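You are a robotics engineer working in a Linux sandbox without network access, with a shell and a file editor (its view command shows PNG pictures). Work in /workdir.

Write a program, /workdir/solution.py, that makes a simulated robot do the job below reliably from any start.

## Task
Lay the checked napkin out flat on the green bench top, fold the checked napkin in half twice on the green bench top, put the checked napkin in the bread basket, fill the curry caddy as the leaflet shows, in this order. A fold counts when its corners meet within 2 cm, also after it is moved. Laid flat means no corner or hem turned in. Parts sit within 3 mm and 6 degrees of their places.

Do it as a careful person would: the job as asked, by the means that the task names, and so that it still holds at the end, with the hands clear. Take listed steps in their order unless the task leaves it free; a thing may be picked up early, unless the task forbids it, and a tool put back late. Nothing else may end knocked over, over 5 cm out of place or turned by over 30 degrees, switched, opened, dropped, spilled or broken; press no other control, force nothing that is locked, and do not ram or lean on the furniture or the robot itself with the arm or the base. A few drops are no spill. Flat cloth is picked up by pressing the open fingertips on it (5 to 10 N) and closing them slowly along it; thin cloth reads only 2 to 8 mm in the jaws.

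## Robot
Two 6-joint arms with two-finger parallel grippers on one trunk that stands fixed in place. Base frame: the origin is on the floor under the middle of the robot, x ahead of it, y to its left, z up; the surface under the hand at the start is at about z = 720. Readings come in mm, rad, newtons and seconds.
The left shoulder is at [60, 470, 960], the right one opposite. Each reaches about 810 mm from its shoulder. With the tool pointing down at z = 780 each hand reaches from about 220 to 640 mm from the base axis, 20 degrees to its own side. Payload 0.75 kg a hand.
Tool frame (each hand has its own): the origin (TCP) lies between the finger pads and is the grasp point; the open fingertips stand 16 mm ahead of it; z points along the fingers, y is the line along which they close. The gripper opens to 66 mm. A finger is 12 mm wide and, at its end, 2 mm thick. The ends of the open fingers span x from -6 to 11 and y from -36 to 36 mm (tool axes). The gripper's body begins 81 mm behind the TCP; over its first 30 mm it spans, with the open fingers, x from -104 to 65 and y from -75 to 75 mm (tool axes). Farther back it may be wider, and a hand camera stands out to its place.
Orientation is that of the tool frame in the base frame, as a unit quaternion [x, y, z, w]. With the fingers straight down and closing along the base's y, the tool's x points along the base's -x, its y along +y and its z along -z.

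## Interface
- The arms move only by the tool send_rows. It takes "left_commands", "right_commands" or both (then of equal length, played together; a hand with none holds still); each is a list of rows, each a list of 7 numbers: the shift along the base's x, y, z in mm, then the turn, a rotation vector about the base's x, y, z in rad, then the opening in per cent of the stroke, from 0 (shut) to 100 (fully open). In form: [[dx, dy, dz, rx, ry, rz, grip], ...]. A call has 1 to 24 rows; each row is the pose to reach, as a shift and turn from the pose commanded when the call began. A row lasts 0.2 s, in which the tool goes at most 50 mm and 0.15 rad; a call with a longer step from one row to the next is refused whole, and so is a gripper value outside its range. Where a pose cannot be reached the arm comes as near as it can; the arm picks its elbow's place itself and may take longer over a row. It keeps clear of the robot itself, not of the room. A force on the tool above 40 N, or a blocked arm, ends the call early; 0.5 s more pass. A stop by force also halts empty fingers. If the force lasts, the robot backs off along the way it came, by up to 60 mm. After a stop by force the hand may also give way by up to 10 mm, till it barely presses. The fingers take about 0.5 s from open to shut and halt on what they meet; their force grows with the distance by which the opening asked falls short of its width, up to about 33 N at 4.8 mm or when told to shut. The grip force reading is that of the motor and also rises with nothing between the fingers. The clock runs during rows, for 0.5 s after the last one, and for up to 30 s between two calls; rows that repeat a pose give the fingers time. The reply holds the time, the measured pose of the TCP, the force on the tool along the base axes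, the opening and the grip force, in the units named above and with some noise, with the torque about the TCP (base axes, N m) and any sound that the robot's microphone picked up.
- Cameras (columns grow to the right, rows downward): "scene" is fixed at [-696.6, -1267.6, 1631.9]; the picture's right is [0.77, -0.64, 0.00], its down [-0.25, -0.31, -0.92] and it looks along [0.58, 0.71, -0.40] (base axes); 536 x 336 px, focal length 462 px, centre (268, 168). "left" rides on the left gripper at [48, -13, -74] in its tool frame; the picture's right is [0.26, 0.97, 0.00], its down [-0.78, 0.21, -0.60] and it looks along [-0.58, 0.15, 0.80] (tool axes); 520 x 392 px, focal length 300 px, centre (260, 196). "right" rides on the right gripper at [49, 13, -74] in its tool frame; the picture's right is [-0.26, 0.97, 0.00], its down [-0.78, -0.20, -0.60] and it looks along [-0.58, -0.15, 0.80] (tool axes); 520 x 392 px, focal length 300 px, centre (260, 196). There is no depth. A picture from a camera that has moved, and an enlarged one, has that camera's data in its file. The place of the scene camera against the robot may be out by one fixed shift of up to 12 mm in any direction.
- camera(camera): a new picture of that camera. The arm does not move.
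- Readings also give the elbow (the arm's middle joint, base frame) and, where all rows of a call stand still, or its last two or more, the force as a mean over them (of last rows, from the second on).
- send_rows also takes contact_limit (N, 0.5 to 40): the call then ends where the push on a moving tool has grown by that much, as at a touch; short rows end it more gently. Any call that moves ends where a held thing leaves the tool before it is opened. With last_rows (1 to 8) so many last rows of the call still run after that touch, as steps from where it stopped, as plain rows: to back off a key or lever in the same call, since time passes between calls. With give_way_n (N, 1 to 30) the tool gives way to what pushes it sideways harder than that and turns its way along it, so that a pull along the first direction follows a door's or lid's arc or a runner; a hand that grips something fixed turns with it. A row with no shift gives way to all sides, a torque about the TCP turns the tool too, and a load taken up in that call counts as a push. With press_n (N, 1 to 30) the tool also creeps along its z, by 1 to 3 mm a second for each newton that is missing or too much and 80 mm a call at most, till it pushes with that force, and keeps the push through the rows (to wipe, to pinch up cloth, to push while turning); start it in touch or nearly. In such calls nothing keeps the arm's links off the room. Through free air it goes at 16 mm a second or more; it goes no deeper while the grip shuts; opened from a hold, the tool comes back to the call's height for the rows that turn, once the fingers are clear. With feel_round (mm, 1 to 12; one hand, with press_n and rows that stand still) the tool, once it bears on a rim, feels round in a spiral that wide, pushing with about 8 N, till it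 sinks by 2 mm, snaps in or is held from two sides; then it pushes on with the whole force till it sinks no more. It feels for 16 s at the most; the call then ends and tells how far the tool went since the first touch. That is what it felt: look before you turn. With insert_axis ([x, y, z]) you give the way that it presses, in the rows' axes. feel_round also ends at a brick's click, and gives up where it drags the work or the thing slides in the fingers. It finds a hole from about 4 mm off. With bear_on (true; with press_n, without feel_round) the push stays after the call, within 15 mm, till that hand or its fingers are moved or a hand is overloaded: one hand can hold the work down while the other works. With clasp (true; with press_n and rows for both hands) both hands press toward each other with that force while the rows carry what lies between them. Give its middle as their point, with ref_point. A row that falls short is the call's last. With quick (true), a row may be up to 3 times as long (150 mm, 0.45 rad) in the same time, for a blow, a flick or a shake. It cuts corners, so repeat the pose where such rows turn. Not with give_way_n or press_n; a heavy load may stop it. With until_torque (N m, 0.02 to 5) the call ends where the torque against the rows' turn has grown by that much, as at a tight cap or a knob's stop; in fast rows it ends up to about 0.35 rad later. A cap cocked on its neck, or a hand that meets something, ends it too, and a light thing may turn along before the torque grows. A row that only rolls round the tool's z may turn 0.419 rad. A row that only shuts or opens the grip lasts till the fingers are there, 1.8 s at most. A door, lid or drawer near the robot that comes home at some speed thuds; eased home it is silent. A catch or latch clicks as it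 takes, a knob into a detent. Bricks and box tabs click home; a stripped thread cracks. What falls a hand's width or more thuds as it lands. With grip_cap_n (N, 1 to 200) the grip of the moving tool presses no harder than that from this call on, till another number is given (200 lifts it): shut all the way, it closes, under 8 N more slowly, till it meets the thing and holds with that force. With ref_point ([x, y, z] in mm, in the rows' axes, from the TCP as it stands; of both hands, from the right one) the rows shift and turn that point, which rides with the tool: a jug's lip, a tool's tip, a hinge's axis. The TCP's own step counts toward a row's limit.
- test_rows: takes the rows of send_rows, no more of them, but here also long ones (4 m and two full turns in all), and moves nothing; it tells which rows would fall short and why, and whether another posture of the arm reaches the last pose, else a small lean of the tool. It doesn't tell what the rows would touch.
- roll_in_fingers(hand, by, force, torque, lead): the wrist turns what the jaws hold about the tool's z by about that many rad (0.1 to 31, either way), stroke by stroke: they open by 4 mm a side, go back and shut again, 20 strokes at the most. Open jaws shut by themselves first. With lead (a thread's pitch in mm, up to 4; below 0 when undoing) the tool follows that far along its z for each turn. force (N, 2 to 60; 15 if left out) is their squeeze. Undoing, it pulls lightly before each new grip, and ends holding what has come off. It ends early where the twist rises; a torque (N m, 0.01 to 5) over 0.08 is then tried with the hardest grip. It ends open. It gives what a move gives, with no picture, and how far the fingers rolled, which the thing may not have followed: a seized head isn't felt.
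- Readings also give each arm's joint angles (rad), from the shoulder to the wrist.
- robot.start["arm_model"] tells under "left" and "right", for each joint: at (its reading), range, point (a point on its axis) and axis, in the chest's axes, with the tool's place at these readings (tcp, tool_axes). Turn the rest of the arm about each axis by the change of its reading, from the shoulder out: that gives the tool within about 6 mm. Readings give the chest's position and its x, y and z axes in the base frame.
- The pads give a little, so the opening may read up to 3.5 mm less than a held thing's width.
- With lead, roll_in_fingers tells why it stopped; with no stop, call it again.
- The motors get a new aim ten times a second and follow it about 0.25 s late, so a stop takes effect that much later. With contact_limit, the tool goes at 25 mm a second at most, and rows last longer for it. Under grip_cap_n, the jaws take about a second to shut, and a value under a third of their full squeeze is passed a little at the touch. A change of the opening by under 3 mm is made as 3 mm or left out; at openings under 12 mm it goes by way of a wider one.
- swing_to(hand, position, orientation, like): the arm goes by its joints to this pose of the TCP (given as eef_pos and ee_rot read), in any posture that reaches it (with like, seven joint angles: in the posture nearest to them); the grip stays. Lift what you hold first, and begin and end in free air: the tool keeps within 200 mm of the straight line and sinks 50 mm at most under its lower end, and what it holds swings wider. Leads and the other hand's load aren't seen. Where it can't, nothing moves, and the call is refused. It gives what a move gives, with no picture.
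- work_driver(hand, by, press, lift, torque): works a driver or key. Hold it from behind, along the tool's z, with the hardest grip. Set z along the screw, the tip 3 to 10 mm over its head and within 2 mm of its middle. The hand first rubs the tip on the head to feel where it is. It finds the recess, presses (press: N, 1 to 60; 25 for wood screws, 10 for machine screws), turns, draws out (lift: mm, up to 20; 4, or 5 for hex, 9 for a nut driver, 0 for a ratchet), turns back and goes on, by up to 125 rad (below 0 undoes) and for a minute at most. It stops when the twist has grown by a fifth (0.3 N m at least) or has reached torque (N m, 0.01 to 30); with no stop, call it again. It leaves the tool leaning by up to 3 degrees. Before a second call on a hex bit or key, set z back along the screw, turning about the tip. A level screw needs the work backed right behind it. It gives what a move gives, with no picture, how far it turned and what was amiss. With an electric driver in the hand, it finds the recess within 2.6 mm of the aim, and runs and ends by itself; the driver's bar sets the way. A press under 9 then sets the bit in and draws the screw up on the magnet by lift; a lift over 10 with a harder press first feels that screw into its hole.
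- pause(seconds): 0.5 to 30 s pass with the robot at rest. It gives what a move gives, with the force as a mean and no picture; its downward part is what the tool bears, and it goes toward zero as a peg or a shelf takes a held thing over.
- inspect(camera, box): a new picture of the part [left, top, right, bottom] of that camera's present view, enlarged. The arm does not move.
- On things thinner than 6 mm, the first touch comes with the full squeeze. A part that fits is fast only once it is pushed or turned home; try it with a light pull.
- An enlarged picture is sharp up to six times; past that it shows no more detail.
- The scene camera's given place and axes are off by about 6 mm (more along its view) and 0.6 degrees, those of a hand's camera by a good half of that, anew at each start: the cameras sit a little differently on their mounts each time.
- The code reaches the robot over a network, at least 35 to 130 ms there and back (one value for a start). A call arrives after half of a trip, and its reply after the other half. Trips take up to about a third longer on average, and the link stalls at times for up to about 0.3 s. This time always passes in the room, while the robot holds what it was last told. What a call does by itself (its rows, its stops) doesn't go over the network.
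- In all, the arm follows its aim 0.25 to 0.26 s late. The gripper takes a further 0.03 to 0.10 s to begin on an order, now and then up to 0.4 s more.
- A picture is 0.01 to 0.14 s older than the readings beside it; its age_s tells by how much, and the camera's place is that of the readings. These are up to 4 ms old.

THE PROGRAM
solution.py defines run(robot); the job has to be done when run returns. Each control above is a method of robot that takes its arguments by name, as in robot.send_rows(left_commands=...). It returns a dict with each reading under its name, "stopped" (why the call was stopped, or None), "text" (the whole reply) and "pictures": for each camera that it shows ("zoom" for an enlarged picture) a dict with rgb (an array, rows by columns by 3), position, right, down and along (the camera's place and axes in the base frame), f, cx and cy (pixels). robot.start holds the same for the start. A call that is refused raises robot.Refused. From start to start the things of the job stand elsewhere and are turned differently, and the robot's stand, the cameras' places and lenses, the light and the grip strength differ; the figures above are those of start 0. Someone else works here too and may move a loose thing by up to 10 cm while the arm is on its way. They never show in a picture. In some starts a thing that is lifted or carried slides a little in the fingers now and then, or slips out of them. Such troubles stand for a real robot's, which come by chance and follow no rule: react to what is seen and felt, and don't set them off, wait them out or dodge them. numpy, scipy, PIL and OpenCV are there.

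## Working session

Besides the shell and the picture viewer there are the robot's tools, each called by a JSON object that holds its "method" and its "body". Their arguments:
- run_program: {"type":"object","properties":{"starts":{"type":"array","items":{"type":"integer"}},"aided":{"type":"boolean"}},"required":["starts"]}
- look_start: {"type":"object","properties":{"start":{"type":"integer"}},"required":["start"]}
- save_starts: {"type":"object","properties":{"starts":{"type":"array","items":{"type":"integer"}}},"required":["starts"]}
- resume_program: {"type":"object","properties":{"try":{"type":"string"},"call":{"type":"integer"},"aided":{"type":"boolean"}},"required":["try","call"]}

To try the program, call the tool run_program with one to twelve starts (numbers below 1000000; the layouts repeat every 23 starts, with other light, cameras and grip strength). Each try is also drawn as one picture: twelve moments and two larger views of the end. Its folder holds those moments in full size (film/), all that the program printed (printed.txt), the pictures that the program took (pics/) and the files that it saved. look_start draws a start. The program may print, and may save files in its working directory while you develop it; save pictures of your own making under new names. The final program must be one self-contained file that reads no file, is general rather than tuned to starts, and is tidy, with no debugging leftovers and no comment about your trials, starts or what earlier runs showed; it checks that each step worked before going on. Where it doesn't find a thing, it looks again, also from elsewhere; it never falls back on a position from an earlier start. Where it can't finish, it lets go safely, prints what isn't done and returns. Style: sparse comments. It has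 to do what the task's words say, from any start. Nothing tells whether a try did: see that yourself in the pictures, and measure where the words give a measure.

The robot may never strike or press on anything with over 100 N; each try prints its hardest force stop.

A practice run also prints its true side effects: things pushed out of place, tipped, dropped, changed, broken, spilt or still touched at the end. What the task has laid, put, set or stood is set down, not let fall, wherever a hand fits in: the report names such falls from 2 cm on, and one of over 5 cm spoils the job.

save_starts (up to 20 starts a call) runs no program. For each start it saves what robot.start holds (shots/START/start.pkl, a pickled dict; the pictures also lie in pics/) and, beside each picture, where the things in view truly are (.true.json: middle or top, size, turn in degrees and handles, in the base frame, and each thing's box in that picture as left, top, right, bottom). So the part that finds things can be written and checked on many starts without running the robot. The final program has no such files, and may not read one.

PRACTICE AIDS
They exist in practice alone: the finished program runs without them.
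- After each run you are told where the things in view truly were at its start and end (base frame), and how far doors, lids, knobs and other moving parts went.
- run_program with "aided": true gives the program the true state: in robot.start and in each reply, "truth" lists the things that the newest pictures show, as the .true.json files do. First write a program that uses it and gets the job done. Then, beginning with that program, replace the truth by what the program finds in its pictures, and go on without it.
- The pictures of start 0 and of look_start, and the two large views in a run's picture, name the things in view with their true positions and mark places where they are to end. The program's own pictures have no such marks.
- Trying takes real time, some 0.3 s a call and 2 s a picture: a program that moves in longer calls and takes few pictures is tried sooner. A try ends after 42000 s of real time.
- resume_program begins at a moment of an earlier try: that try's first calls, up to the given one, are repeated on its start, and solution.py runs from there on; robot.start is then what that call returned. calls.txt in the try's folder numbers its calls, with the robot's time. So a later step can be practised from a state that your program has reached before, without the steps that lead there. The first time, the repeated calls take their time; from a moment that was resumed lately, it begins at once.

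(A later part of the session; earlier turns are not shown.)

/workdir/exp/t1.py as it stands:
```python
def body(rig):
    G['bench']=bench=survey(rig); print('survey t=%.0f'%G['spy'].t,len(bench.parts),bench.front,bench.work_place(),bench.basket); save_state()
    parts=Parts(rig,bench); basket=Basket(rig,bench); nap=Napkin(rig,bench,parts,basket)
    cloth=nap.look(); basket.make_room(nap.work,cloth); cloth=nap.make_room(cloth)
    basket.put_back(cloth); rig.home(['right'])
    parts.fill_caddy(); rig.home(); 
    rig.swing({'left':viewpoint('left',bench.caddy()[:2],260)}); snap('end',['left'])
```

```bash
cd /workdir && wc -l src/*.py exp/trace.py exp/t1.py tools/*.py && cat build.sh
```

```text
  130 src/a_geom.py
  353 src/b_view.py
  176 src/c_rig.py
  148 src/core0.py
   89 src/d_bench.py
   82 src/e_cloth.py
  196 src/f_parts.py
   79 src/g_basket.py
  290 src/h_napkin.py
   28 src/z_main.py
   84 exp/trace.py
    7 exp/t1.py
   21 tools/dev.py
   16 tools/evcal.py
   22 tools/layouts.py
   59 tools/mock.py
   17 tools/mont.py
   24 tools/ov.py
   11 tools/sh.py
 1832 total
#!/bin/bash
# build.sh [exp file]: no argument = final program
cd /workdir
if [ -z "$1" ]; then cat src/[a-z]_*.py > solution.py; else cat src/[a-z]_*.py exp/trace.py exp/$1.py > solution.py; fi
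python3 -m py_compile solution.py && wc -l solution.py
```

```bash
cd /workdir && cat src/a_geom.py src/b_view.py
```

```text
"""Lays out and folds the napkin, puts it in the basket, then fills the curry caddy."""
import itertools
import math

import cv2
import numpy as np
from scipy import ndimage
from scipy.optimize import least_squares
from scipy.spatial.transform import Rotation

HANDS = ("left", "right")
SIDE = {"left": -1.0, "right": 1.0}
BENCH = 720.0
TIP = 16.0
UP = np.array([0.0, 0.0, 1.0])


class Failed(Exception):
    pass


# ---------------------------------------------------------------- geometry

def vec(*a):
    return np.array(a, float)


def norm(v):
    return float(np.linalg.norm(v))


def unit(v):
    return np.asarray(v, float) / (norm(v) + 1e-12)


def heading(a):
    return vec(math.cos(a), math.sin(a))


def angle(v):
    return math.atan2(v[1], v[0])


def wrap(a, period=2 * math.pi):
    return (a + period / 2) % period - period / 2


def perp(v):
    return vec(-v[1], v[0])


def above(xy, height=0.0):
    return vec(xy[0], xy[1], BENCH + height)


def rot(v):
    return cv2.Rodrigues(np.asarray(v, float))[0]


def rotvec(m):
    return Rotation.from_matrix(m).as_rotvec()


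def rz(a):
    c, s = math.cos(a), math.sin(a)
    return np.array([[c, -s, 0], [s, c, 0], [0, 0, 1.0]])


def ry(a):
    c, s = math.cos(a), math.sin(a)
    return np.array([[c, 0, s], [0, 1.0, 0], [-s, 0, c]])


def tool(yaw, lean=0.0, toward=None):
    """Fingers down, closing across `yaw`, their tips swung by `lean` toward `toward`."""
    toward = yaw if toward is None else toward
    return rz(toward) @ ry(-lean) @ rz(yaw - toward) @ ry(math.pi)


# ---------------------------------------------------------------- arm model

LOW = vec(-3.054, -1.815, 0.035, -3.054, -1.833, -3.054)
HIGH = vec(3.054, 1.222, 3.107, 3.054, 2.199, 3.054)
UPPER, BEND, FORE, HAND = 305.9, 0.1963, 300.0, 200.0


def shoulder(h):
    return vec(60, -470 * SIDE[h], 960)


def bearing(h, p):
    return angle(np.asarray(p)[:2] - shoulder(h)[:2])


def chain(h, q):
    """Elbow, wrist, TCP, forearm frame, wrist frame and tool frame at joint angles q."""
    s = SIDE[h]
    base = rz(s * q[0])
    fore = base @ ry(q[1] + q[2])
    rolled = fore @ rz(s * q[3])
    r = rolled @ ry(q[4]) @ rz(s * q[5])
    elbow = shoulder(h) + UPPER * (base @ ry(q[1] + BEND))[:, 2]
    wrist = elbow + FORE * fore[:, 2]
    return elbow, wrist, wrist + HAND * r[:, 2], fore, rolled, r


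def ik(h, p, r):
    s = SIDE[h]
    w = p - HAND * r[:, 2] - shoulder(h)
    c = (w @ w - UPPER ** 2 - FORE ** 2) / (2 * UPPER * FORE)
    e = math.acos(max(-1.0, min(1.0, c)))
    up = math.atan2(math.hypot(w[0], w[1]), w[2]) - math.atan2(FORE * math.sin(e), UPPER + FORE * math.cos(e))
    m = (rz(angle(w)) @ ry(up + e)).T @ r
    return vec(s * angle(w), up - BEND, e + BEND, s * math.atan2(m[1, 2], m[0, 2]),
               math.acos(max(-1.0, min(1.0, m[2, 2]))), s * math.atan2(m[2, 1], -m[2, 0]))


def reachable(h, p, r, elbow=0.55):
    q = ik(h, p, r)
    return bool((q > LOW + 0.08).all() and (q < HIGH - 0.08).all() and q[2] > elbow and q[4] > 0.3)


def weight_torques(h, q):
    elbow, wrist, _, fore, rolled, r = chain(h, q)
    s = shoulder(h)
    hand = wrist + 85 * r[:, 2]
    lever = [(0, UP), (0.8 * (elbow - s) / 2 + 0.7 * ((elbow + wrist) / 2 - s) + 0.9 * (hand - s), fore[:, 1]),
             (0.7 * (wrist - elbow) / 2 + 0.9 * (hand - elbow), fore[:, 1]),
             (0.9 * (hand - wrist), SIDE[h] * fore[:, 2]), (0.9 * (hand - wrist), rolled[:, 1])]
    return vec(0, *[(a[0] * x[1] - a[1] * x[0]) * -0.00981 for a, x in lever[1:]], 0)


# ---------------------------------------------------------------- calibration

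def nominal_mount(h):
    s = SIDE[h]
    right = unit(vec(-0.2558 * s, 0.9667, 0))
    along = vec(-0.5769, -0.1526 * s, 0.8025)
    along = unit(along - (along @ right) * right)
    return vec(48.5, 12.8 * s, -73.5), np.column_stack([right, np.cross(along, right), along])


class Arm:
    """How one arm and its camera truly lie against the motors' readings."""
    # joint zeros, give under weight, camera shift, camera turn
    SPREAD = vec(.012, .012, .015, .04, .04, .05, .001, .0015, .015, .015, 2.5, 2.5, 2.5, .008, .008, .008)

    def __init__(self, h):
        self.h = h
        self.x = np.zeros(16)
        self.mount = nominal_mount(h)

    def true(self, q, load=None):
        load = weight_torques(self.h, q) if load is None else load
        c = chain(self.h, q + self.x[:6] + np.r_[0, self.x[6:10], 0] * load)
        return c[2], c[5]

    def lens(self):
        return self.mount[0] + self.x[10:13], self.mount[1] @ rot(self.x[13:])

    def reading_for(self, tip, r):
        """The joint readings at which the fingertips truly stand at this pose."""
        q = joints_at(self.h, tip, r)
        return q - self.x[:6] - np.r_[0, self.x[6:10], 0] * weight_torques(self.h, q)


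# ---------------------------------------------------------------- pictures

def sample(img, uv, outside=0.0):
    uv = np.asarray(uv, np.float32)
    flat = uv.reshape(-1, 1, 2) if uv.ndim != 3 else uv
    out = cv2.remap(img.astype(np.float32), flat, None, cv2.INTER_LINEAR, borderValue=(outside,) * 4)
    return out.reshape(uv.shape[:-1] + img.shape[2:])


class View:
    """A hand camera's picture, with its colours taken against the bench's."""

    def __init__(self, arm, pic, tint=None):
        self.arm = arm
        self.f, self.c = pic["f"], vec(pic["cx"], pic["cy"])
        r = np.column_stack([pic["right"], pic["down"], pic["along"]]) @ arm.mount[1].T
        self.q = ik(arm.h, np.asarray(pic["position"], float) - r @ arm.mount[0], r)
        self.load = weight_torques(arm.h, self.q)
        self.rgb = cv2.GaussianBlur(np.asarray(pic["rgb"], np.float32), (0, 0), 0.7)
        log = np.log(self.rgb + 8)
        a, b = log[..., 0] - log[..., 1], log[..., 2] - log[..., 1]
        green = (a < -0.03) & (a > -0.35) & (b < -0.05) & (b > -0.35) & (self.rgb[..., 1] > 45)
        if tint is not None:
            green &= np.hypot(a - tint[0], b - tint[1]) < 0.09
        if green.sum() > 3000 or tint is None:
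            tint = [float(np.median(v[green])) if green.any() else v0
                    for v, v0 in ((a, -0.15), (b, -0.18), (self.rgb[..., 1], 110.0))]
        self.tint = tint
        self.a, self.b = a - tint[0], b - tint[1]
        self.light = self.rgb[..., 1] / tint[2]
        dark = (self.rgb.max(2) < 0.6 * tint[2]) & (abs(self.a - 0.17) < 0.13) & (self.b > 0.02)
        dark = cv2.morphologyEx(dark.astype(np.uint8), cv2.MORPH_OPEN, np.ones((5, 5), np.uint8))
        count, label, stats, _ = cv2.connectedComponentsWithStats(dark)
        self.dark = ((stats[:, 4] > 1200) & (np.arange(count) > 0))[label]
        self.free = 1.0 - cv2.dilate(self.dark.astype(np.float32), np.ones((7, 7), np.uint8))
        self.place()

    def place(self):
        (p, r), (shift, turn) = self.arm.true(self.q, self.load), self.arm.lens()
        self.p, self.r = p + r @ shift, r @ turn

    def project(self, points):
        c = (np.asarray(points, float) - self.p) @ self.r
        return np.where(c[..., 2:] > 5, c[..., :2] / np.maximum(c[..., 2:], 5) * self.f + self.c, -1e4)

    def rays(self, uv):
        n = (np.asarray(uv, float) - self.c) / self.f
        return np.concatenate([n, np.ones_like(n[..., :1])], -1) @ self.r.T

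    def onto(self, uv, height=0.0):
        d = self.rays(uv)
        return (self.p + d * (BENCH + height - self.p[2]) / np.minimum(d[..., 2:], -0.02))[..., :2]

    def pixels(self, xy, height=0.0):
        xy = np.asarray(xy, float)
        return self.project(np.concatenate([xy, np.full_like(xy[..., :1], BENCH + height)], -1))

    def mask(self, kind):
        a, b = self.a, self.b
        if kind == "bench":
            return (np.hypot(a - 0.01, b) < 0.1) & ~self.dark
        if kind == "red":
            return (a > 0.6) & (b > -0.6)
        if kind == "yellow":
            return (b < -0.48) & (a > 0.22) & (a < 0.65)
        if kind == "green":
            return (a < -0.1) | ((b < -0.18) & (a < 0.16))
        if kind == "wood":
            return (abs(a - 0.42) < 0.16) & (b < -0.12) & (b > -0.55)
        if kind == "grey":
            return (abs(a - 0.2) < 0.12) & (b > 0.0) & ~self.dark
        return (a > 0.15) & (b > -0.07) & ~self.dark

    def vivid(self, colour):
        """How bright and pure a part's colour is, with the bench near zero."""
        red, green, blue = np.moveaxis(self.rgb * np.exp([-self.tint[0], 0, -self.tint[1]]) / self.tint[2], 2, 0)
        return {"red": red - green, "yellow": green - blue, "green": green - red}[colour]


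# ---------------------------------------------------------------- pots, lids and rings

COLOURS = ("yellow", "red", "green")
# radius and height of the circle that is measured
ROUND = {"lid": (25.0, 8.5), "ring": (26.8, 24.0), "pot": (22.3, 42.0)}
TURN = np.array([heading(a) for a in np.linspace(0, 2 * math.pi, 48, endpoint=False)])


def fit_circle(points, centre, radius, slack=1.0):
    x = np.r_[centre, radius]
    for _ in range(8):
        d = points - x[:2]
        dist = np.linalg.norm(d, axis=1)
        miss = dist - x[2]
        w = 1 / (1 + (miss / slack) ** 2)
        jac = np.c_[d / dist[:, None], np.ones(len(d))]
        hold = np.diag([1e-3, 1e-3, 0.3])
        x += np.linalg.solve(jac.T @ (jac * w[:, None]) + hold, jac.T @ (w * miss) + hold @ vec(0, 0, radius - x[2]))
    return x[:2], x[2], abs(np.linalg.norm(points - x[:2], axis=1) - x[2])


def fit_round(view, kind, colour, xy, height=None, reach=7.0):
    """Centre, radius and share of the outline found, for a rim or a lid near xy."""
    radius = ROUND[kind][0]
    height = ROUND[kind][1] if height is None else height
    vivid = view.vivid(colour)
    grain = max(0.5, norm(above(xy, height) - view.p) / view.f)
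    half = max(2.0, 1.6 * grain)

    def response(centres, radii):
        def ring(r):
            uv = view.pixels(centres[:, None] + TURN[None] * np.reshape(r, (-1, 1, 1)), height)
            return sample(vivid, uv), sample(view.free, uv) > 0.99
        (inner, ok1), (outer, ok2) = ring(radii - half), ring(radii + half)
        if kind == "lid":
            return inner - outer, ok1 & ok2
        return ring(radii)[0] - (inner + outer) / 2, ok1 & ok2

    steps = np.arange(-reach, reach + 0.1, 1.0)
    grid = np.array([(i, j, k) for i in steps for j in steps for k in (-0.07, 0, 0.07)])
    value, ok = response(xy + grid[:, :2], radius * (1 + grid[:, 2]))
    best = grid[np.argmax((np.clip(value, -0.05, 0.2) * ok).sum(1))]
    xy, found = xy + best[:2], radius * (1 + best[2])
    share = 0.0
    for span in (2.5, 1.5):
        radii = found + np.linspace(-1, 1, 21) * max(span, 1.3 * grain)
        value, ok = response(xy[None], radii)
        weight = np.maximum(value - 0.6 * value.max(0), 0)
        peak = value.argmax(0)
        good = ok.all(0) & (value.max(0) > 0.025) & (peak > 0) & (peak < 20)
        if good.sum() < 14:
            return None
        at = (weight * radii[:, None]).sum(0)[good] / weight.sum(0)[good]
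        xy, found, miss = fit_circle(xy + TURN[good] * at[:, None], xy, radius, 0.5 * grain)
        share = (miss < 0.4 + 0.5 * grain).sum() / len(TURN)
    return xy, found, share


def share_of(view, kind, xy, radius, height):
    uv = view.pixels(xy + TURN * radius, height)
    free = sample(view.free, uv) > 0.99
    return float(sample(view.mask(kind), uv)[free].mean()) if free.sum() > 8 else 0.0


def looks_like(view, kind, colour, xy, scale=1.0):
    radius, height = ROUND[kind]
    if kind == "ring":
        hole = max(share_of(view, "wood", xy, 6, z) for z in (12, 24))
        return hole * min(1.0, 4 * share_of(view, "bench", xy, 56 * scale, 8))
    around = min(1.0, 2 * share_of(view, "bench", xy, 40 * scale, height / 2))
    if kind == "lid":
        knob = max(share_of(view, "grey", xy, 3, z) for z in (20, 24))
        return around * knob * share_of(view, colour, xy, 20 * scale, height)
    return around * min(share_of(view, colour, xy, r * scale, height) for r in (3, 10, 22))


def find_parts(view):
    """The pots, lids and rings in a picture: {(kind, colour): (xy, quality)}."""
    found = {}
    for colour in COLOURS:
        blobs = cv2.morphologyEx(view.mask(colour).astype(np.uint8), cv2.MORPH_CLOSE, np.ones((3, 3), np.uint8))
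        for outline in cv2.findContours(blobs, cv2.RETR_EXTERNAL, cv2.CHAIN_APPROX_NONE)[0]:
            if len(outline) < 30:
                continue
            for kind, (radius, height) in ROUND.items():
                pts = view.onto(cv2.convexHull(outline)[:, 0], height)
                centre, size = cv2.minEnclosingCircle(pts.astype(np.float32))
                out = np.array(centre) - view.p[:2]
                if not 19 < size < 75 or norm(out) > 2.2 * (view.p[2] - BENCH):
                    continue
                guess = centre + unit(out) * max(0.0, size - radius - 2) * (kind != "lid")
                fit = fit_round(view, kind, colour, guess)
                if fit is None or abs(fit[1] / radius - 1) > 0.17 or fit[2] < 0.45:
                    continue
                like = looks_like(view, kind, colour, fit[0], fit[1] / radius)
                if like > 0.5:
                    if like * fit[2] > found.get((kind, colour), (0, 0))[1]:
                        found[kind, colour] = fit[0], like * fit[2], fit[1]
                    break
    return found


# ---------------------------------------------------------------- fingers and basket

def finger_marks(h, views):
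    """Each open finger's tip and a point far back on its inner edge, in the left camera's pixels."""
    dark = (np.mean([v.dark for v in views], 0) > 0.6).astype(np.uint8)
    dark = dark if h == "left" else np.ascontiguousarray(dark[:, ::-1])
    outline = np.vstack(cv2.findContours(dark, cv2.RETR_LIST, cv2.CHAIN_APPROX_NONE)[0])[:, 0].astype(float)

    def edge(a, b):
        a, d = vec(*a), unit(vec(*b) - a)
        length = norm(vec(*b) - a)
        along = (outline - a) @ d
        pts = outline[(along > 0) & (along < length) & (abs((outline - a) @ perp(d)) < 26)]
        if len(pts) < 40:
            return None
        for limit in (8, 3, 1.5):
            line = cv2.fitLine(pts.astype(np.float32), cv2.DIST_L1, 0, 0.01, 0.01).ravel().astype(float)
            pts = pts[abs((pts - line[2:]) @ perp(line[:2])) < limit]
        return line[2:], line[:2]

    marks = []
    for inner, top in ((((135, 165), (30, 370)), ((10, 118), (120, 110))),
                       (((358, 230), (385, 380)), ((395, 178), (505, 235)))):
        inner, top = edge(*inner), edge(*top)
        if inner is None or top is None:
            return None
        t = np.linalg.solve(np.column_stack([inner[1], -top[1]]), top[0] - inner[0])[0]
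        marks += [inner[0] + t * inner[1], inner[0] + inner[1] * (370 - inner[0][1]) / inner[1][1]]
    return np.array(marks)


BASKET, BASKET_FOOT, BASKET_TOP, BASKET_ROUND = 229.8, 215.5, 29.5, 23.0


def box_distance(xy, pose, half, corner=0.0):
    """Signed distance of points from a rectangle with rounded corners at pose (x, y, yaw)."""
    d = abs((np.asarray(xy) - pose[:2]) @ rz(pose[2])[:2, :2]) - (np.asarray(half) - corner)
    return np.linalg.norm(np.maximum(d, 0), axis=-1) + np.minimum(d.max(-1), 0) - corner


def basket_edge(view):
    """Pixels where the wicker meets the bench."""
    wicker = (view.a > 0.22) & (view.a < 0.65) & (view.b < -0.12) & (view.b > -0.9)
    wicker = cv2.morphologyEx(wicker.astype(np.uint8), cv2.MORPH_OPEN, np.ones((3, 3), np.uint8))
    bench = cv2.blur(view.mask("bench").astype(np.float32), (9, 9))
    edge = []
    for outline in cv2.findContours(wicker, cv2.RETR_EXTERNAL, cv2.CHAIN_APPROX_NONE)[0]:
        uv = outline[:, 0].astype(float)
        xy = view.onto(uv, BASKET_TOP)
        mid = xy.mean(0)
        if cv2.contourArea(xy.astype(np.float32)) < 6000 or mid[1] > 50 or not 200 < mid[0] < 800:
            continue
        inside = (uv > 2).all(1) & (uv < vec(*wicker.shape[::-1]) - 3).all(1)
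        steep = np.linalg.norm(xy - view.p[:2], axis=1) < 1.2 * (view.p[2] - BENCH)
        edge.append(uv[(sample(bench, uv) > 0.15) & (sample(view.free, uv) > 0.99) & inside & steep])
    return np.vstack(edge + [np.zeros((0, 2))])


def off_basket(view, uv, pose):
    """How far these pixels lie outside the basket's outline, in mm."""
    return np.minimum(box_distance(view.onto(uv, BASKET_TOP), pose, BASKET / 2, BASKET_ROUND),
                      box_distance(view.onto(uv, 2.0), pose, BASKET_FOOT / 2, BASKET_ROUND))


def fit_basket(edges):
    """The basket's pose from (view, edge pixels) pairs, or None where they do not fix it."""
    edges = [(v, uv[::1 + len(uv) // 60]) for v, uv in edges if len(uv) > 40]
    if not edges:
        return None
    mid = np.vstack([v.onto(uv, BASKET_TOP) for v, uv in edges]).mean(0)
    fits = [least_squares(lambda pose: np.concatenate([off_basket(v, uv, pose) for v, uv in edges]), [*(mid + shift), yaw],
                          loss="soft_l1", f_scale=3, x_scale=[100, 100, 1], max_nfev=15)
            for yaw in (0, 0.5, 1.05) for shift in (vec(0, -10), vec(50, -60), vec(-50, -60))]
    best = min(fits, key=lambda f: f.cost)
    firm = np.linalg.eigvalsh(best.jac[:, :2].T @ best.jac[:, :2])[0] > 0.5
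    return best.x if firm and np.median(abs(best.fun)) < 15 else None


# ---------------------------------------------------------------- fitting the arms to what they see

RING_PITCH = 72.0
FINGER_MARKS = np.array([[3.95, -33, 30.83], [-4.97, -33, -53.49], [2.83, 33, 34.65], [-14.16, 33, -42.42]])


def off_fingers(arm, marks):
    flip = vec(1, -SIDE[arm.h], 1)
    shift, turn = arm.lens()
    c = (FINGER_MARKS * flip - shift) @ turn
    uv = c[:, :2] / c[:, 2:] * 300.2 * flip[1::-1] + vec(260, 196)
    across = [perp(unit(marks[i + 1] - marks[i])) for i in (0, 2)]
    return np.r_[uv[0] - marks[0], uv[2] - marks[2], (uv[1] - marks[1]) @ across[0], (uv[3] - marks[3]) @ across[1]]


def calibrate(arms, views):
    """Fits both arms, the parts and the basket to the pictures. Returns the parts' places and the basket's pose."""
    seen = [(v, key, v.pixels(xy, ROUND[key[0]][1]), xy, good)
            for v in views for key, (xy, good, _) in find_parts(v).items()]
    places = {}
    for key in {s[1] for s in seen}:
        mine = [s for s in seen if s[1] == key]
        places[key] = max(mine, key=lambda s: sum(t[4] / (1 + (norm(s[3] - t[3]) / 25) ** 2) for t in mine))[3]
    seen = [s for s in seen if norm(s[3] - places[s[1]]) < 25 + 0.15 * norm(above(s[3]) - s[0].p)]
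    keys = sorted(places)
    edges = [(v, uv[::1 + len(uv) // 24]) for v in views for uv in [basket_edge(v)] if len(uv) > 60]
    basket = fit_basket([(v, basket_edge(v)) for v in views])
    marks = {h: finger_marks(h, [v for v in views if v.arm is arms[h]]) for h in HANDS}
    rings = [keys.index(("ring", c)) for c in COLOURS if ("ring", c) in places]
    groups = [(v, [keys.index(s[1]) for s in seen if s[0] is v], np.array([s[2] for s in seen if s[0] is v])) for v in views]
    heights = vec(*[BENCH + ROUND[k[0]][1] for k in keys])

    def residual(x):
        out = [x[:32]]
        for i, h in enumerate(HANDS):
            arms[h].x = x[16 * i:16 * i + 16] * Arm.SPREAD
            if marks[h] is not None:
                out.append(off_fingers(arms[h], marks[h]) / 1.5)
        points = np.c_[x[35:].reshape(-1, 2), heights]
        for v, index, uv in groups:
            v.place()
            if index:
                out.append(soften((v.project(points[index]) - uv).ravel() / 0.5))
        if basket is not None:
            out += [soften(off_basket(v, uv, x[32:35] * vec(1, 1, 0.01)) / 2.5) for v, uv in edges]
        if len(rings) == 3:
            out.append(soften((vec(*[norm(points[rings[1]] - points[i]) for i in rings[::2]]) - RING_PITCH) / 0.3))
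        return np.concatenate(out)

    def soften(e):
        return np.sign(e) * scale * np.sqrt(np.log1p((e / scale) ** 2))

    x = np.r_[np.concatenate([arms[h].x / Arm.SPREAD for h in HANDS]),
              np.zeros(3) if basket is None else basket * vec(1, 1, 100), np.ravel([places[k] for k in keys])]
    for scale in (30.0, 6.0, 2.0):
        x = least_squares(residual, x, method="lm", max_nfev=4 * len(x)).x
    residual(x)
    return dict(zip(keys, x[35:].reshape(-1, 2))), None if basket is None else x[32:35] * vec(1, 1, 0.01)
```

```bash
cd /workdir && cat src/c_rig.py src/d_bench.py
```

```text
# ---------------------------------------------------------------- moving the hands

STROKE = 66.0
STAND_FRONT, STAND_TOP = 172.0, 885.0
HOME = {"left": (vec(340, 380, 900), tool(-0.4), STROKE), "right": (vec(340, -360, 900), tool(0.4), STROKE)}
# how far each joint trails its aim through friction
TRAIL = np.radians([0.33, 0.38, 0.25, 0.3, 0.2, 0.2])


class Rig:
    """Moves the fingertips to true poses. A pose is (tip, rotation); openings are in mm."""

    def __init__(self, robot):
        self.robot = robot
        self.read = robot.start
        self.arms = {h: Arm(h) for h in HANDS}
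        self.grip = {h: self.opening(h) for h in HANDS}
        self.way = {h: np.zeros(6) for h in HANDS}
        self.tint = {h: None for h in HANDS}

    def joints(self, h):
        r = Rotation.from_quat(self.read[h + "_ee_rot"]).as_matrix()
        return ik(h, np.asarray(self.read[h + "_eef_pos"], float), r)

    def pose(self, h):
        p, r = self.arms[h].true(self.joints(h))
        return p + TIP * r[:, 2], r

    def opening(self, h):
        return self.read[h + "_opening"]

    def look(self, h, box=None):
        reply = self.robot.camera(camera=h) if box is None else self.robot.inspect(camera=h, box=box)
        view = View(self.arms[h], next(iter(reply["pictures"].values())), self.tint[h])
        if box is None:
            self.tint[h] = view.tint
        return view

    def send(self, rows, **options):
        self.read = self.robot.send_rows(**{h + "_commands": r for h, r in rows.items()}, **options)
        for h, r in rows.items():
            self.grip[h] = r[-1][6] * STROKE / 100
        return not self.read["stopped"] and "out of reach" not in self.read["text"]

    def set_grip(self, openings, rows=1, **options):
        """Opens or shuts the hands in place, evenly over so many rows."""
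        return self.send({h: [[0.0] * 6 + [float(g)] for g in np.linspace(self.grip[h], to, rows + 1)[1:] * 100 / STROKE]
                          for h, to in openings.items()}, **options)

    def follow(self, paths, **options):
        """Plays a list of (tip, rotation, opening) for each hand, one a row."""
        pace = 3.0 if options.get("quick") else 1.0
        for first in range(0, len(next(iter(paths.values()))), 24):
            rows = {}
            for h, path in paths.items():
                q = self.joints(h)
                start = chain(h, q + TRAIL * self.way[h])
                rows[h] = []
                last = np.zeros(6)
                for tip, r, opening in path[first:first + 24]:
                    to = self.arms[h].reading_for(tip, r)
                    self.way[h] = np.clip(self.way[h] + (to - q) / 0.001, -1, 1)
                    q = to
                    aim = chain(h, q + TRAIL * self.way[h])
                    step = np.r_[aim[2] - start[2], rotvec(aim[5] @ start[5].T)] - last
                    last = last + step / max(1.0, norm(step[:3]) / 49.5 / pace, norm(step[3:]) / 0.148 / pace)
                    rows[h].append([*map(float, last), float(np.clip(opening * 100 / STROKE, 0, 100))])
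            if not self.send(rows, **options):
                return False
        return True

    def swing(self, goals, quick=True):
        """Takes the hands through free air by their joints, easing in and out."""
        ends = {h: (joints_at(h, *self.pose(h)), joints_at(h, *g[:2])) for h, g in goals.items()}
        share = np.linspace(0, 1, 9)
        speed = 0.0
        for h, (a, b) in ends.items():
            poses = [chain(h, a + (b - a) * t) for t in share]
            speed = max(speed, *[8 * max(norm(p[2] - q[2]) / 44, norm(rotvec(p[5] @ q[5].T)) / 0.13)
                                 for p, q in zip(poses, poses[1:])])
        steps = np.r_[0.5, np.ones(int(speed / (2.4 if quick else 1.0))), 0.5, 0.15]
        share = np.cumsum(steps) / steps.sum()
        paths = {h: [(*pose_at(h, a + (b - a) * t), (*goals[h], self.grip[h])[2]) for t in share]
                 for h, (a, b) in ends.items()}
        return self.follow(paths, quick=True)

    def move(self, goals, step=44.0, turn=0.13, **options):
        """Takes each hand through its list of poses; a third item is the opening to reach."""
        paths = {h: [] for h in goals}
        at = {h: (*self.pose(h), self.grip[h]) for h in goals}
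        for leg in zip(*goals.values()):
            to = {h: (*g, at[h][2])[:3] for h, g in zip(goals, leg)}
            spin = {h: rotvec(to[h][1] @ at[h][1].T) for h in goals}
            count = math.ceil(max(max((norm(to[h][0] - at[h][0] - TIP * (to[h][1] - at[h][1])[:, 2])) / step,
                                      norm(spin[h]) / turn, 0.1) for h in goals))
            for h in goals:
                (p0, r0, g0), (p1, _, g1) = at[h], to[h]
                paths[h] += [(p0 + (p1 - p0) * t, rot(spin[h] * t) @ r0, g0 + (g1 - g0) * t)
                             for t in np.arange(1, count + 1) / count]
            at = to
        return self.follow(paths, **options)

    def go(self, h, *poses, **options):
        return self.move({h: poses}, **options)

    def settle(self, h, tip, r, within=0.8):
        """Goes to a pose and corrects what the soft joints leave over."""
        for _ in range(4):
            if not self.go(h, (tip, r)) or norm(self.pose(h)[0] - tip) < within:
                break

    def touch(self, hands, force, rows=6):
        """Lowers the fingertips till they press with that force."""
        self.set_grip({h: self.grip[h] for h in hands}, rows, press_n=force, insert_axis=[0, 0, -1])

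    def home(self, hands=HANDS):
        self.rise(HANDS, 125)
        away = {h: HOME[h] for h in hands if norm(self.pose(h)[0] - HOME[h][0]) > 30}
        if away:
            self.swing(away)

    def rise(self, hands, height):
        poses = {h: self.pose(h) for h in hands}
        low = {h: [(above(p, height), r)] for h, (p, r) in poses.items() if p[2] < BENCH + height - 25}
        if low:
            self.move(low)


# balls that cover a hand: place from the fingertips in tool axes, and radius
BALLS = np.array([[x, y, -120, 30] for x in (-76, -20, 37) for y in (-47, 0, 47)]
                 + [[3, y, z, 22] for y in (-18, 18) for z in (-30, -70)] + [[0, 0, -170, 55], [0, 0, -220, 55]], float)


def joints_at(h, tip, r):
    return ik(h, tip - TIP * r[:, 2], r)


def pose_at(h, q):
    c = chain(h, q)
    return c[2] + TIP * c[5][:, 2], c[5]


def hand_balls(h, tip, r):
    elbow, wrist = chain(h, joints_at(h, tip, r))[:2]
    forearm = [[*(wrist + (elbow - wrist) * t), 45] for t in (0.25, 0.5, 0.75, 1)]
    return np.vstack([np.c_[tip + BALLS[:, :3] @ r.T, BALLS[:, 3]], forearm])


def hands_apart(left, right):
    a, b = hand_balls("left", *left[:2]), hand_balls("right", *right[:2])
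    return float((np.linalg.norm(a[:, None, :3] - b[:, :3], axis=2) - a[:, 3:] - b[:, 3]).min())


def can_reach(h, tip, r):
    """Whether the joints allow the pose and the hand stays off the robot's own stand."""
    balls = tip + BALLS[:, :3] @ r.T
    off_stand = np.maximum(balls[:, 0] - STAND_FRONT, balls[:, 2] - STAND_TOP) > BALLS[:, 3]
    return bool(off_stand.all()) and reachable(h, tip - TIP * r[:, 2], r)


def viewpoint(h, xy, height, yaws=None):
    """A pose from which the camera sees xy between the fingers, as nearly from above as it can."""
    shift, turn = nominal_mount(h)
    ray = turn @ unit(vec(0.07 * SIDE[h], 0, 1))
    toward = bearing(h, xy)
    for back in np.arange(0, 1.3, 0.08):
        eye = above(xy - heading(toward) * back * height, height)
        for yaw in toward - SIDE[h] * vec(0.6, 1.2, 1.8) if yaws is None else yaws:
            axis = np.cross(tool(yaw) @ ray, unit(above(xy) - eye))
            r = rot(unit(axis) * math.asin(norm(axis))) @ tool(yaw)
            tip = eye - r @ shift + TIP * r[:, 2]
            if can_reach(h, tip, r):
                return tip, r, STROKE
    raise Failed("a place on the bench is out of the cameras' reach")


# ---------------------------------------------------------------- the bench and what stands on it

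CELL = 4.0
MAP = np.dstack(np.meshgrid(np.arange(120, 820, CELL), np.arange(-640, 820, CELL), indexing="ij"))
LOOSE = [(kind, colour) for kind in ("pot", "lid") for colour in COLOURS]
CADDY_HALF = (110.0, 38.0)
NAPKIN = 330.0


def disc(cells):
    return cv2.getStructuringElement(cv2.MORPH_ELLIPSE, (cells, cells))


def opened(mask, cells):
    return cv2.morphologyEx(mask.astype(np.uint8), cv2.MORPH_OPEN, disc(cells)) > 0


def largest(mask, weight=None):
    count, label = cv2.connectedComponents(mask.astype(np.uint8), connectivity=4)
    size = np.bincount(label.ravel(), (mask if weight is None else mask & weight).ravel(), count)
    return (label == size.argmax()) & mask


def filled_hull(mask):
    out = np.zeros(mask.shape, np.uint8)
    if mask.any():
        cv2.fillConvexPoly(out, cv2.convexHull(np.argwhere(mask)[:, ::-1].astype(np.int32)), 1)
    return out > 0


def distance_to(mask):
    return CELL * (ndimage.distance_transform_edt(~mask) - ndimage.distance_transform_edt(mask))


def on_map(field, xy):
    return sample(field, (np.asarray(xy)[..., 1::-1] - MAP[0, 0, ::-1]) / CELL, 999.0)


class Bench:
    """The bench top as a map, with the places of the things on it."""

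    def __init__(self, views, parts, basket):
        self.parts, self.basket = parts, basket
        free, red = np.zeros((2, *MAP.shape[:2]), bool)
        for v in views:
            uv = v.pixels(MAP)
            seen = (sample(v.free, uv) > 0.99) & (np.linalg.norm(MAP - v.p[:2], axis=2) < 1.3 * (v.p[2] - BENCH))
            free |= seen & (sample(v.mask("bench"), uv) > 0.9)
            red |= seen & (sample(v.mask("red"), uv) > 0.9)
        top = filled_hull(largest(opened(free, 5)))
        self.front = float(np.median(MAP[top.argmax(0), 0, 0][top.any(0)])) + 8
        self.to_wall = distance_to(~top[len(top) // 2][None].repeat(len(top), 0))
        known = self.to_parts(MAP) < 12
        known |= self.to_caddy(MAP) < 12
        known |= box_distance(MAP, basket, BASKET / 2) < 15
        holes = opened(top & ~free & ~known, 7)
        # the leaflet is the large thing at the back
        back = largest(holes, MAP[..., 0] > 700)
        self.to_leaflet = distance_to(filled_hull(back & (MAP[..., 0] > 560)))
        heap = largest(holes & ~back, red)
        self.heap = MAP[heap].mean(0) if heap.any() else None

    def caddy(self):
        rings = np.array([self.parts["ring", c] for c in COLOURS])
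        return np.r_[rings.mean(0), angle(rings[2] - rings[0])]

    def to_caddy(self, xy):
        return box_distance(xy, self.caddy(), CADDY_HALF)

    def to_parts(self, xy, but=None):
        others = [self.parts[k] for k in LOOSE if k in self.parts and k != but] + [vec(9999, 0)]
        return np.linalg.norm(np.asarray(xy)[..., None, :] - np.array(others), axis=-1).min(-1) - 25

    def headroom(self, h, tip, r):
        """How far the hand and forearm stay from the walls and the leaflet, which slopes back."""
        balls = hand_balls(h, tip, r)
        height = balls[:, 2] - BENCH - balls[:, 3] / 2
        leaflet = on_map(self.to_leaflet, balls[:, :2] - np.outer(np.minimum(0.33 * height, 80), (1, 0)))
        return float((np.minimum(np.maximum(leaflet, height - 260), on_map(self.to_wall, balls)) - balls[:, 3]).min())

    def work_place(self):
        """Where the open napkin has most room, near the middle between the arms."""
        rim = np.array([p for u in np.linspace(-1, 1, 17) for p in ((u, 1), (1, u))]) * NAPKIN / 2
        places = [vec(x, y) for x in np.arange(380, 460, 5.0) for y in np.arange(-60, 70, 5.0)]
        return max(places, key=lambda c: min(self.to_caddy(c + rim).min(), 40)
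                   + min(on_map(self.to_leaflet, c + rim).min(), 18)
                   + 3 * min(c[0] - NAPKIN / 2 - self.front, 12) - 0.1 * abs(c[1] - 20) - 0.1 * c[0])
```

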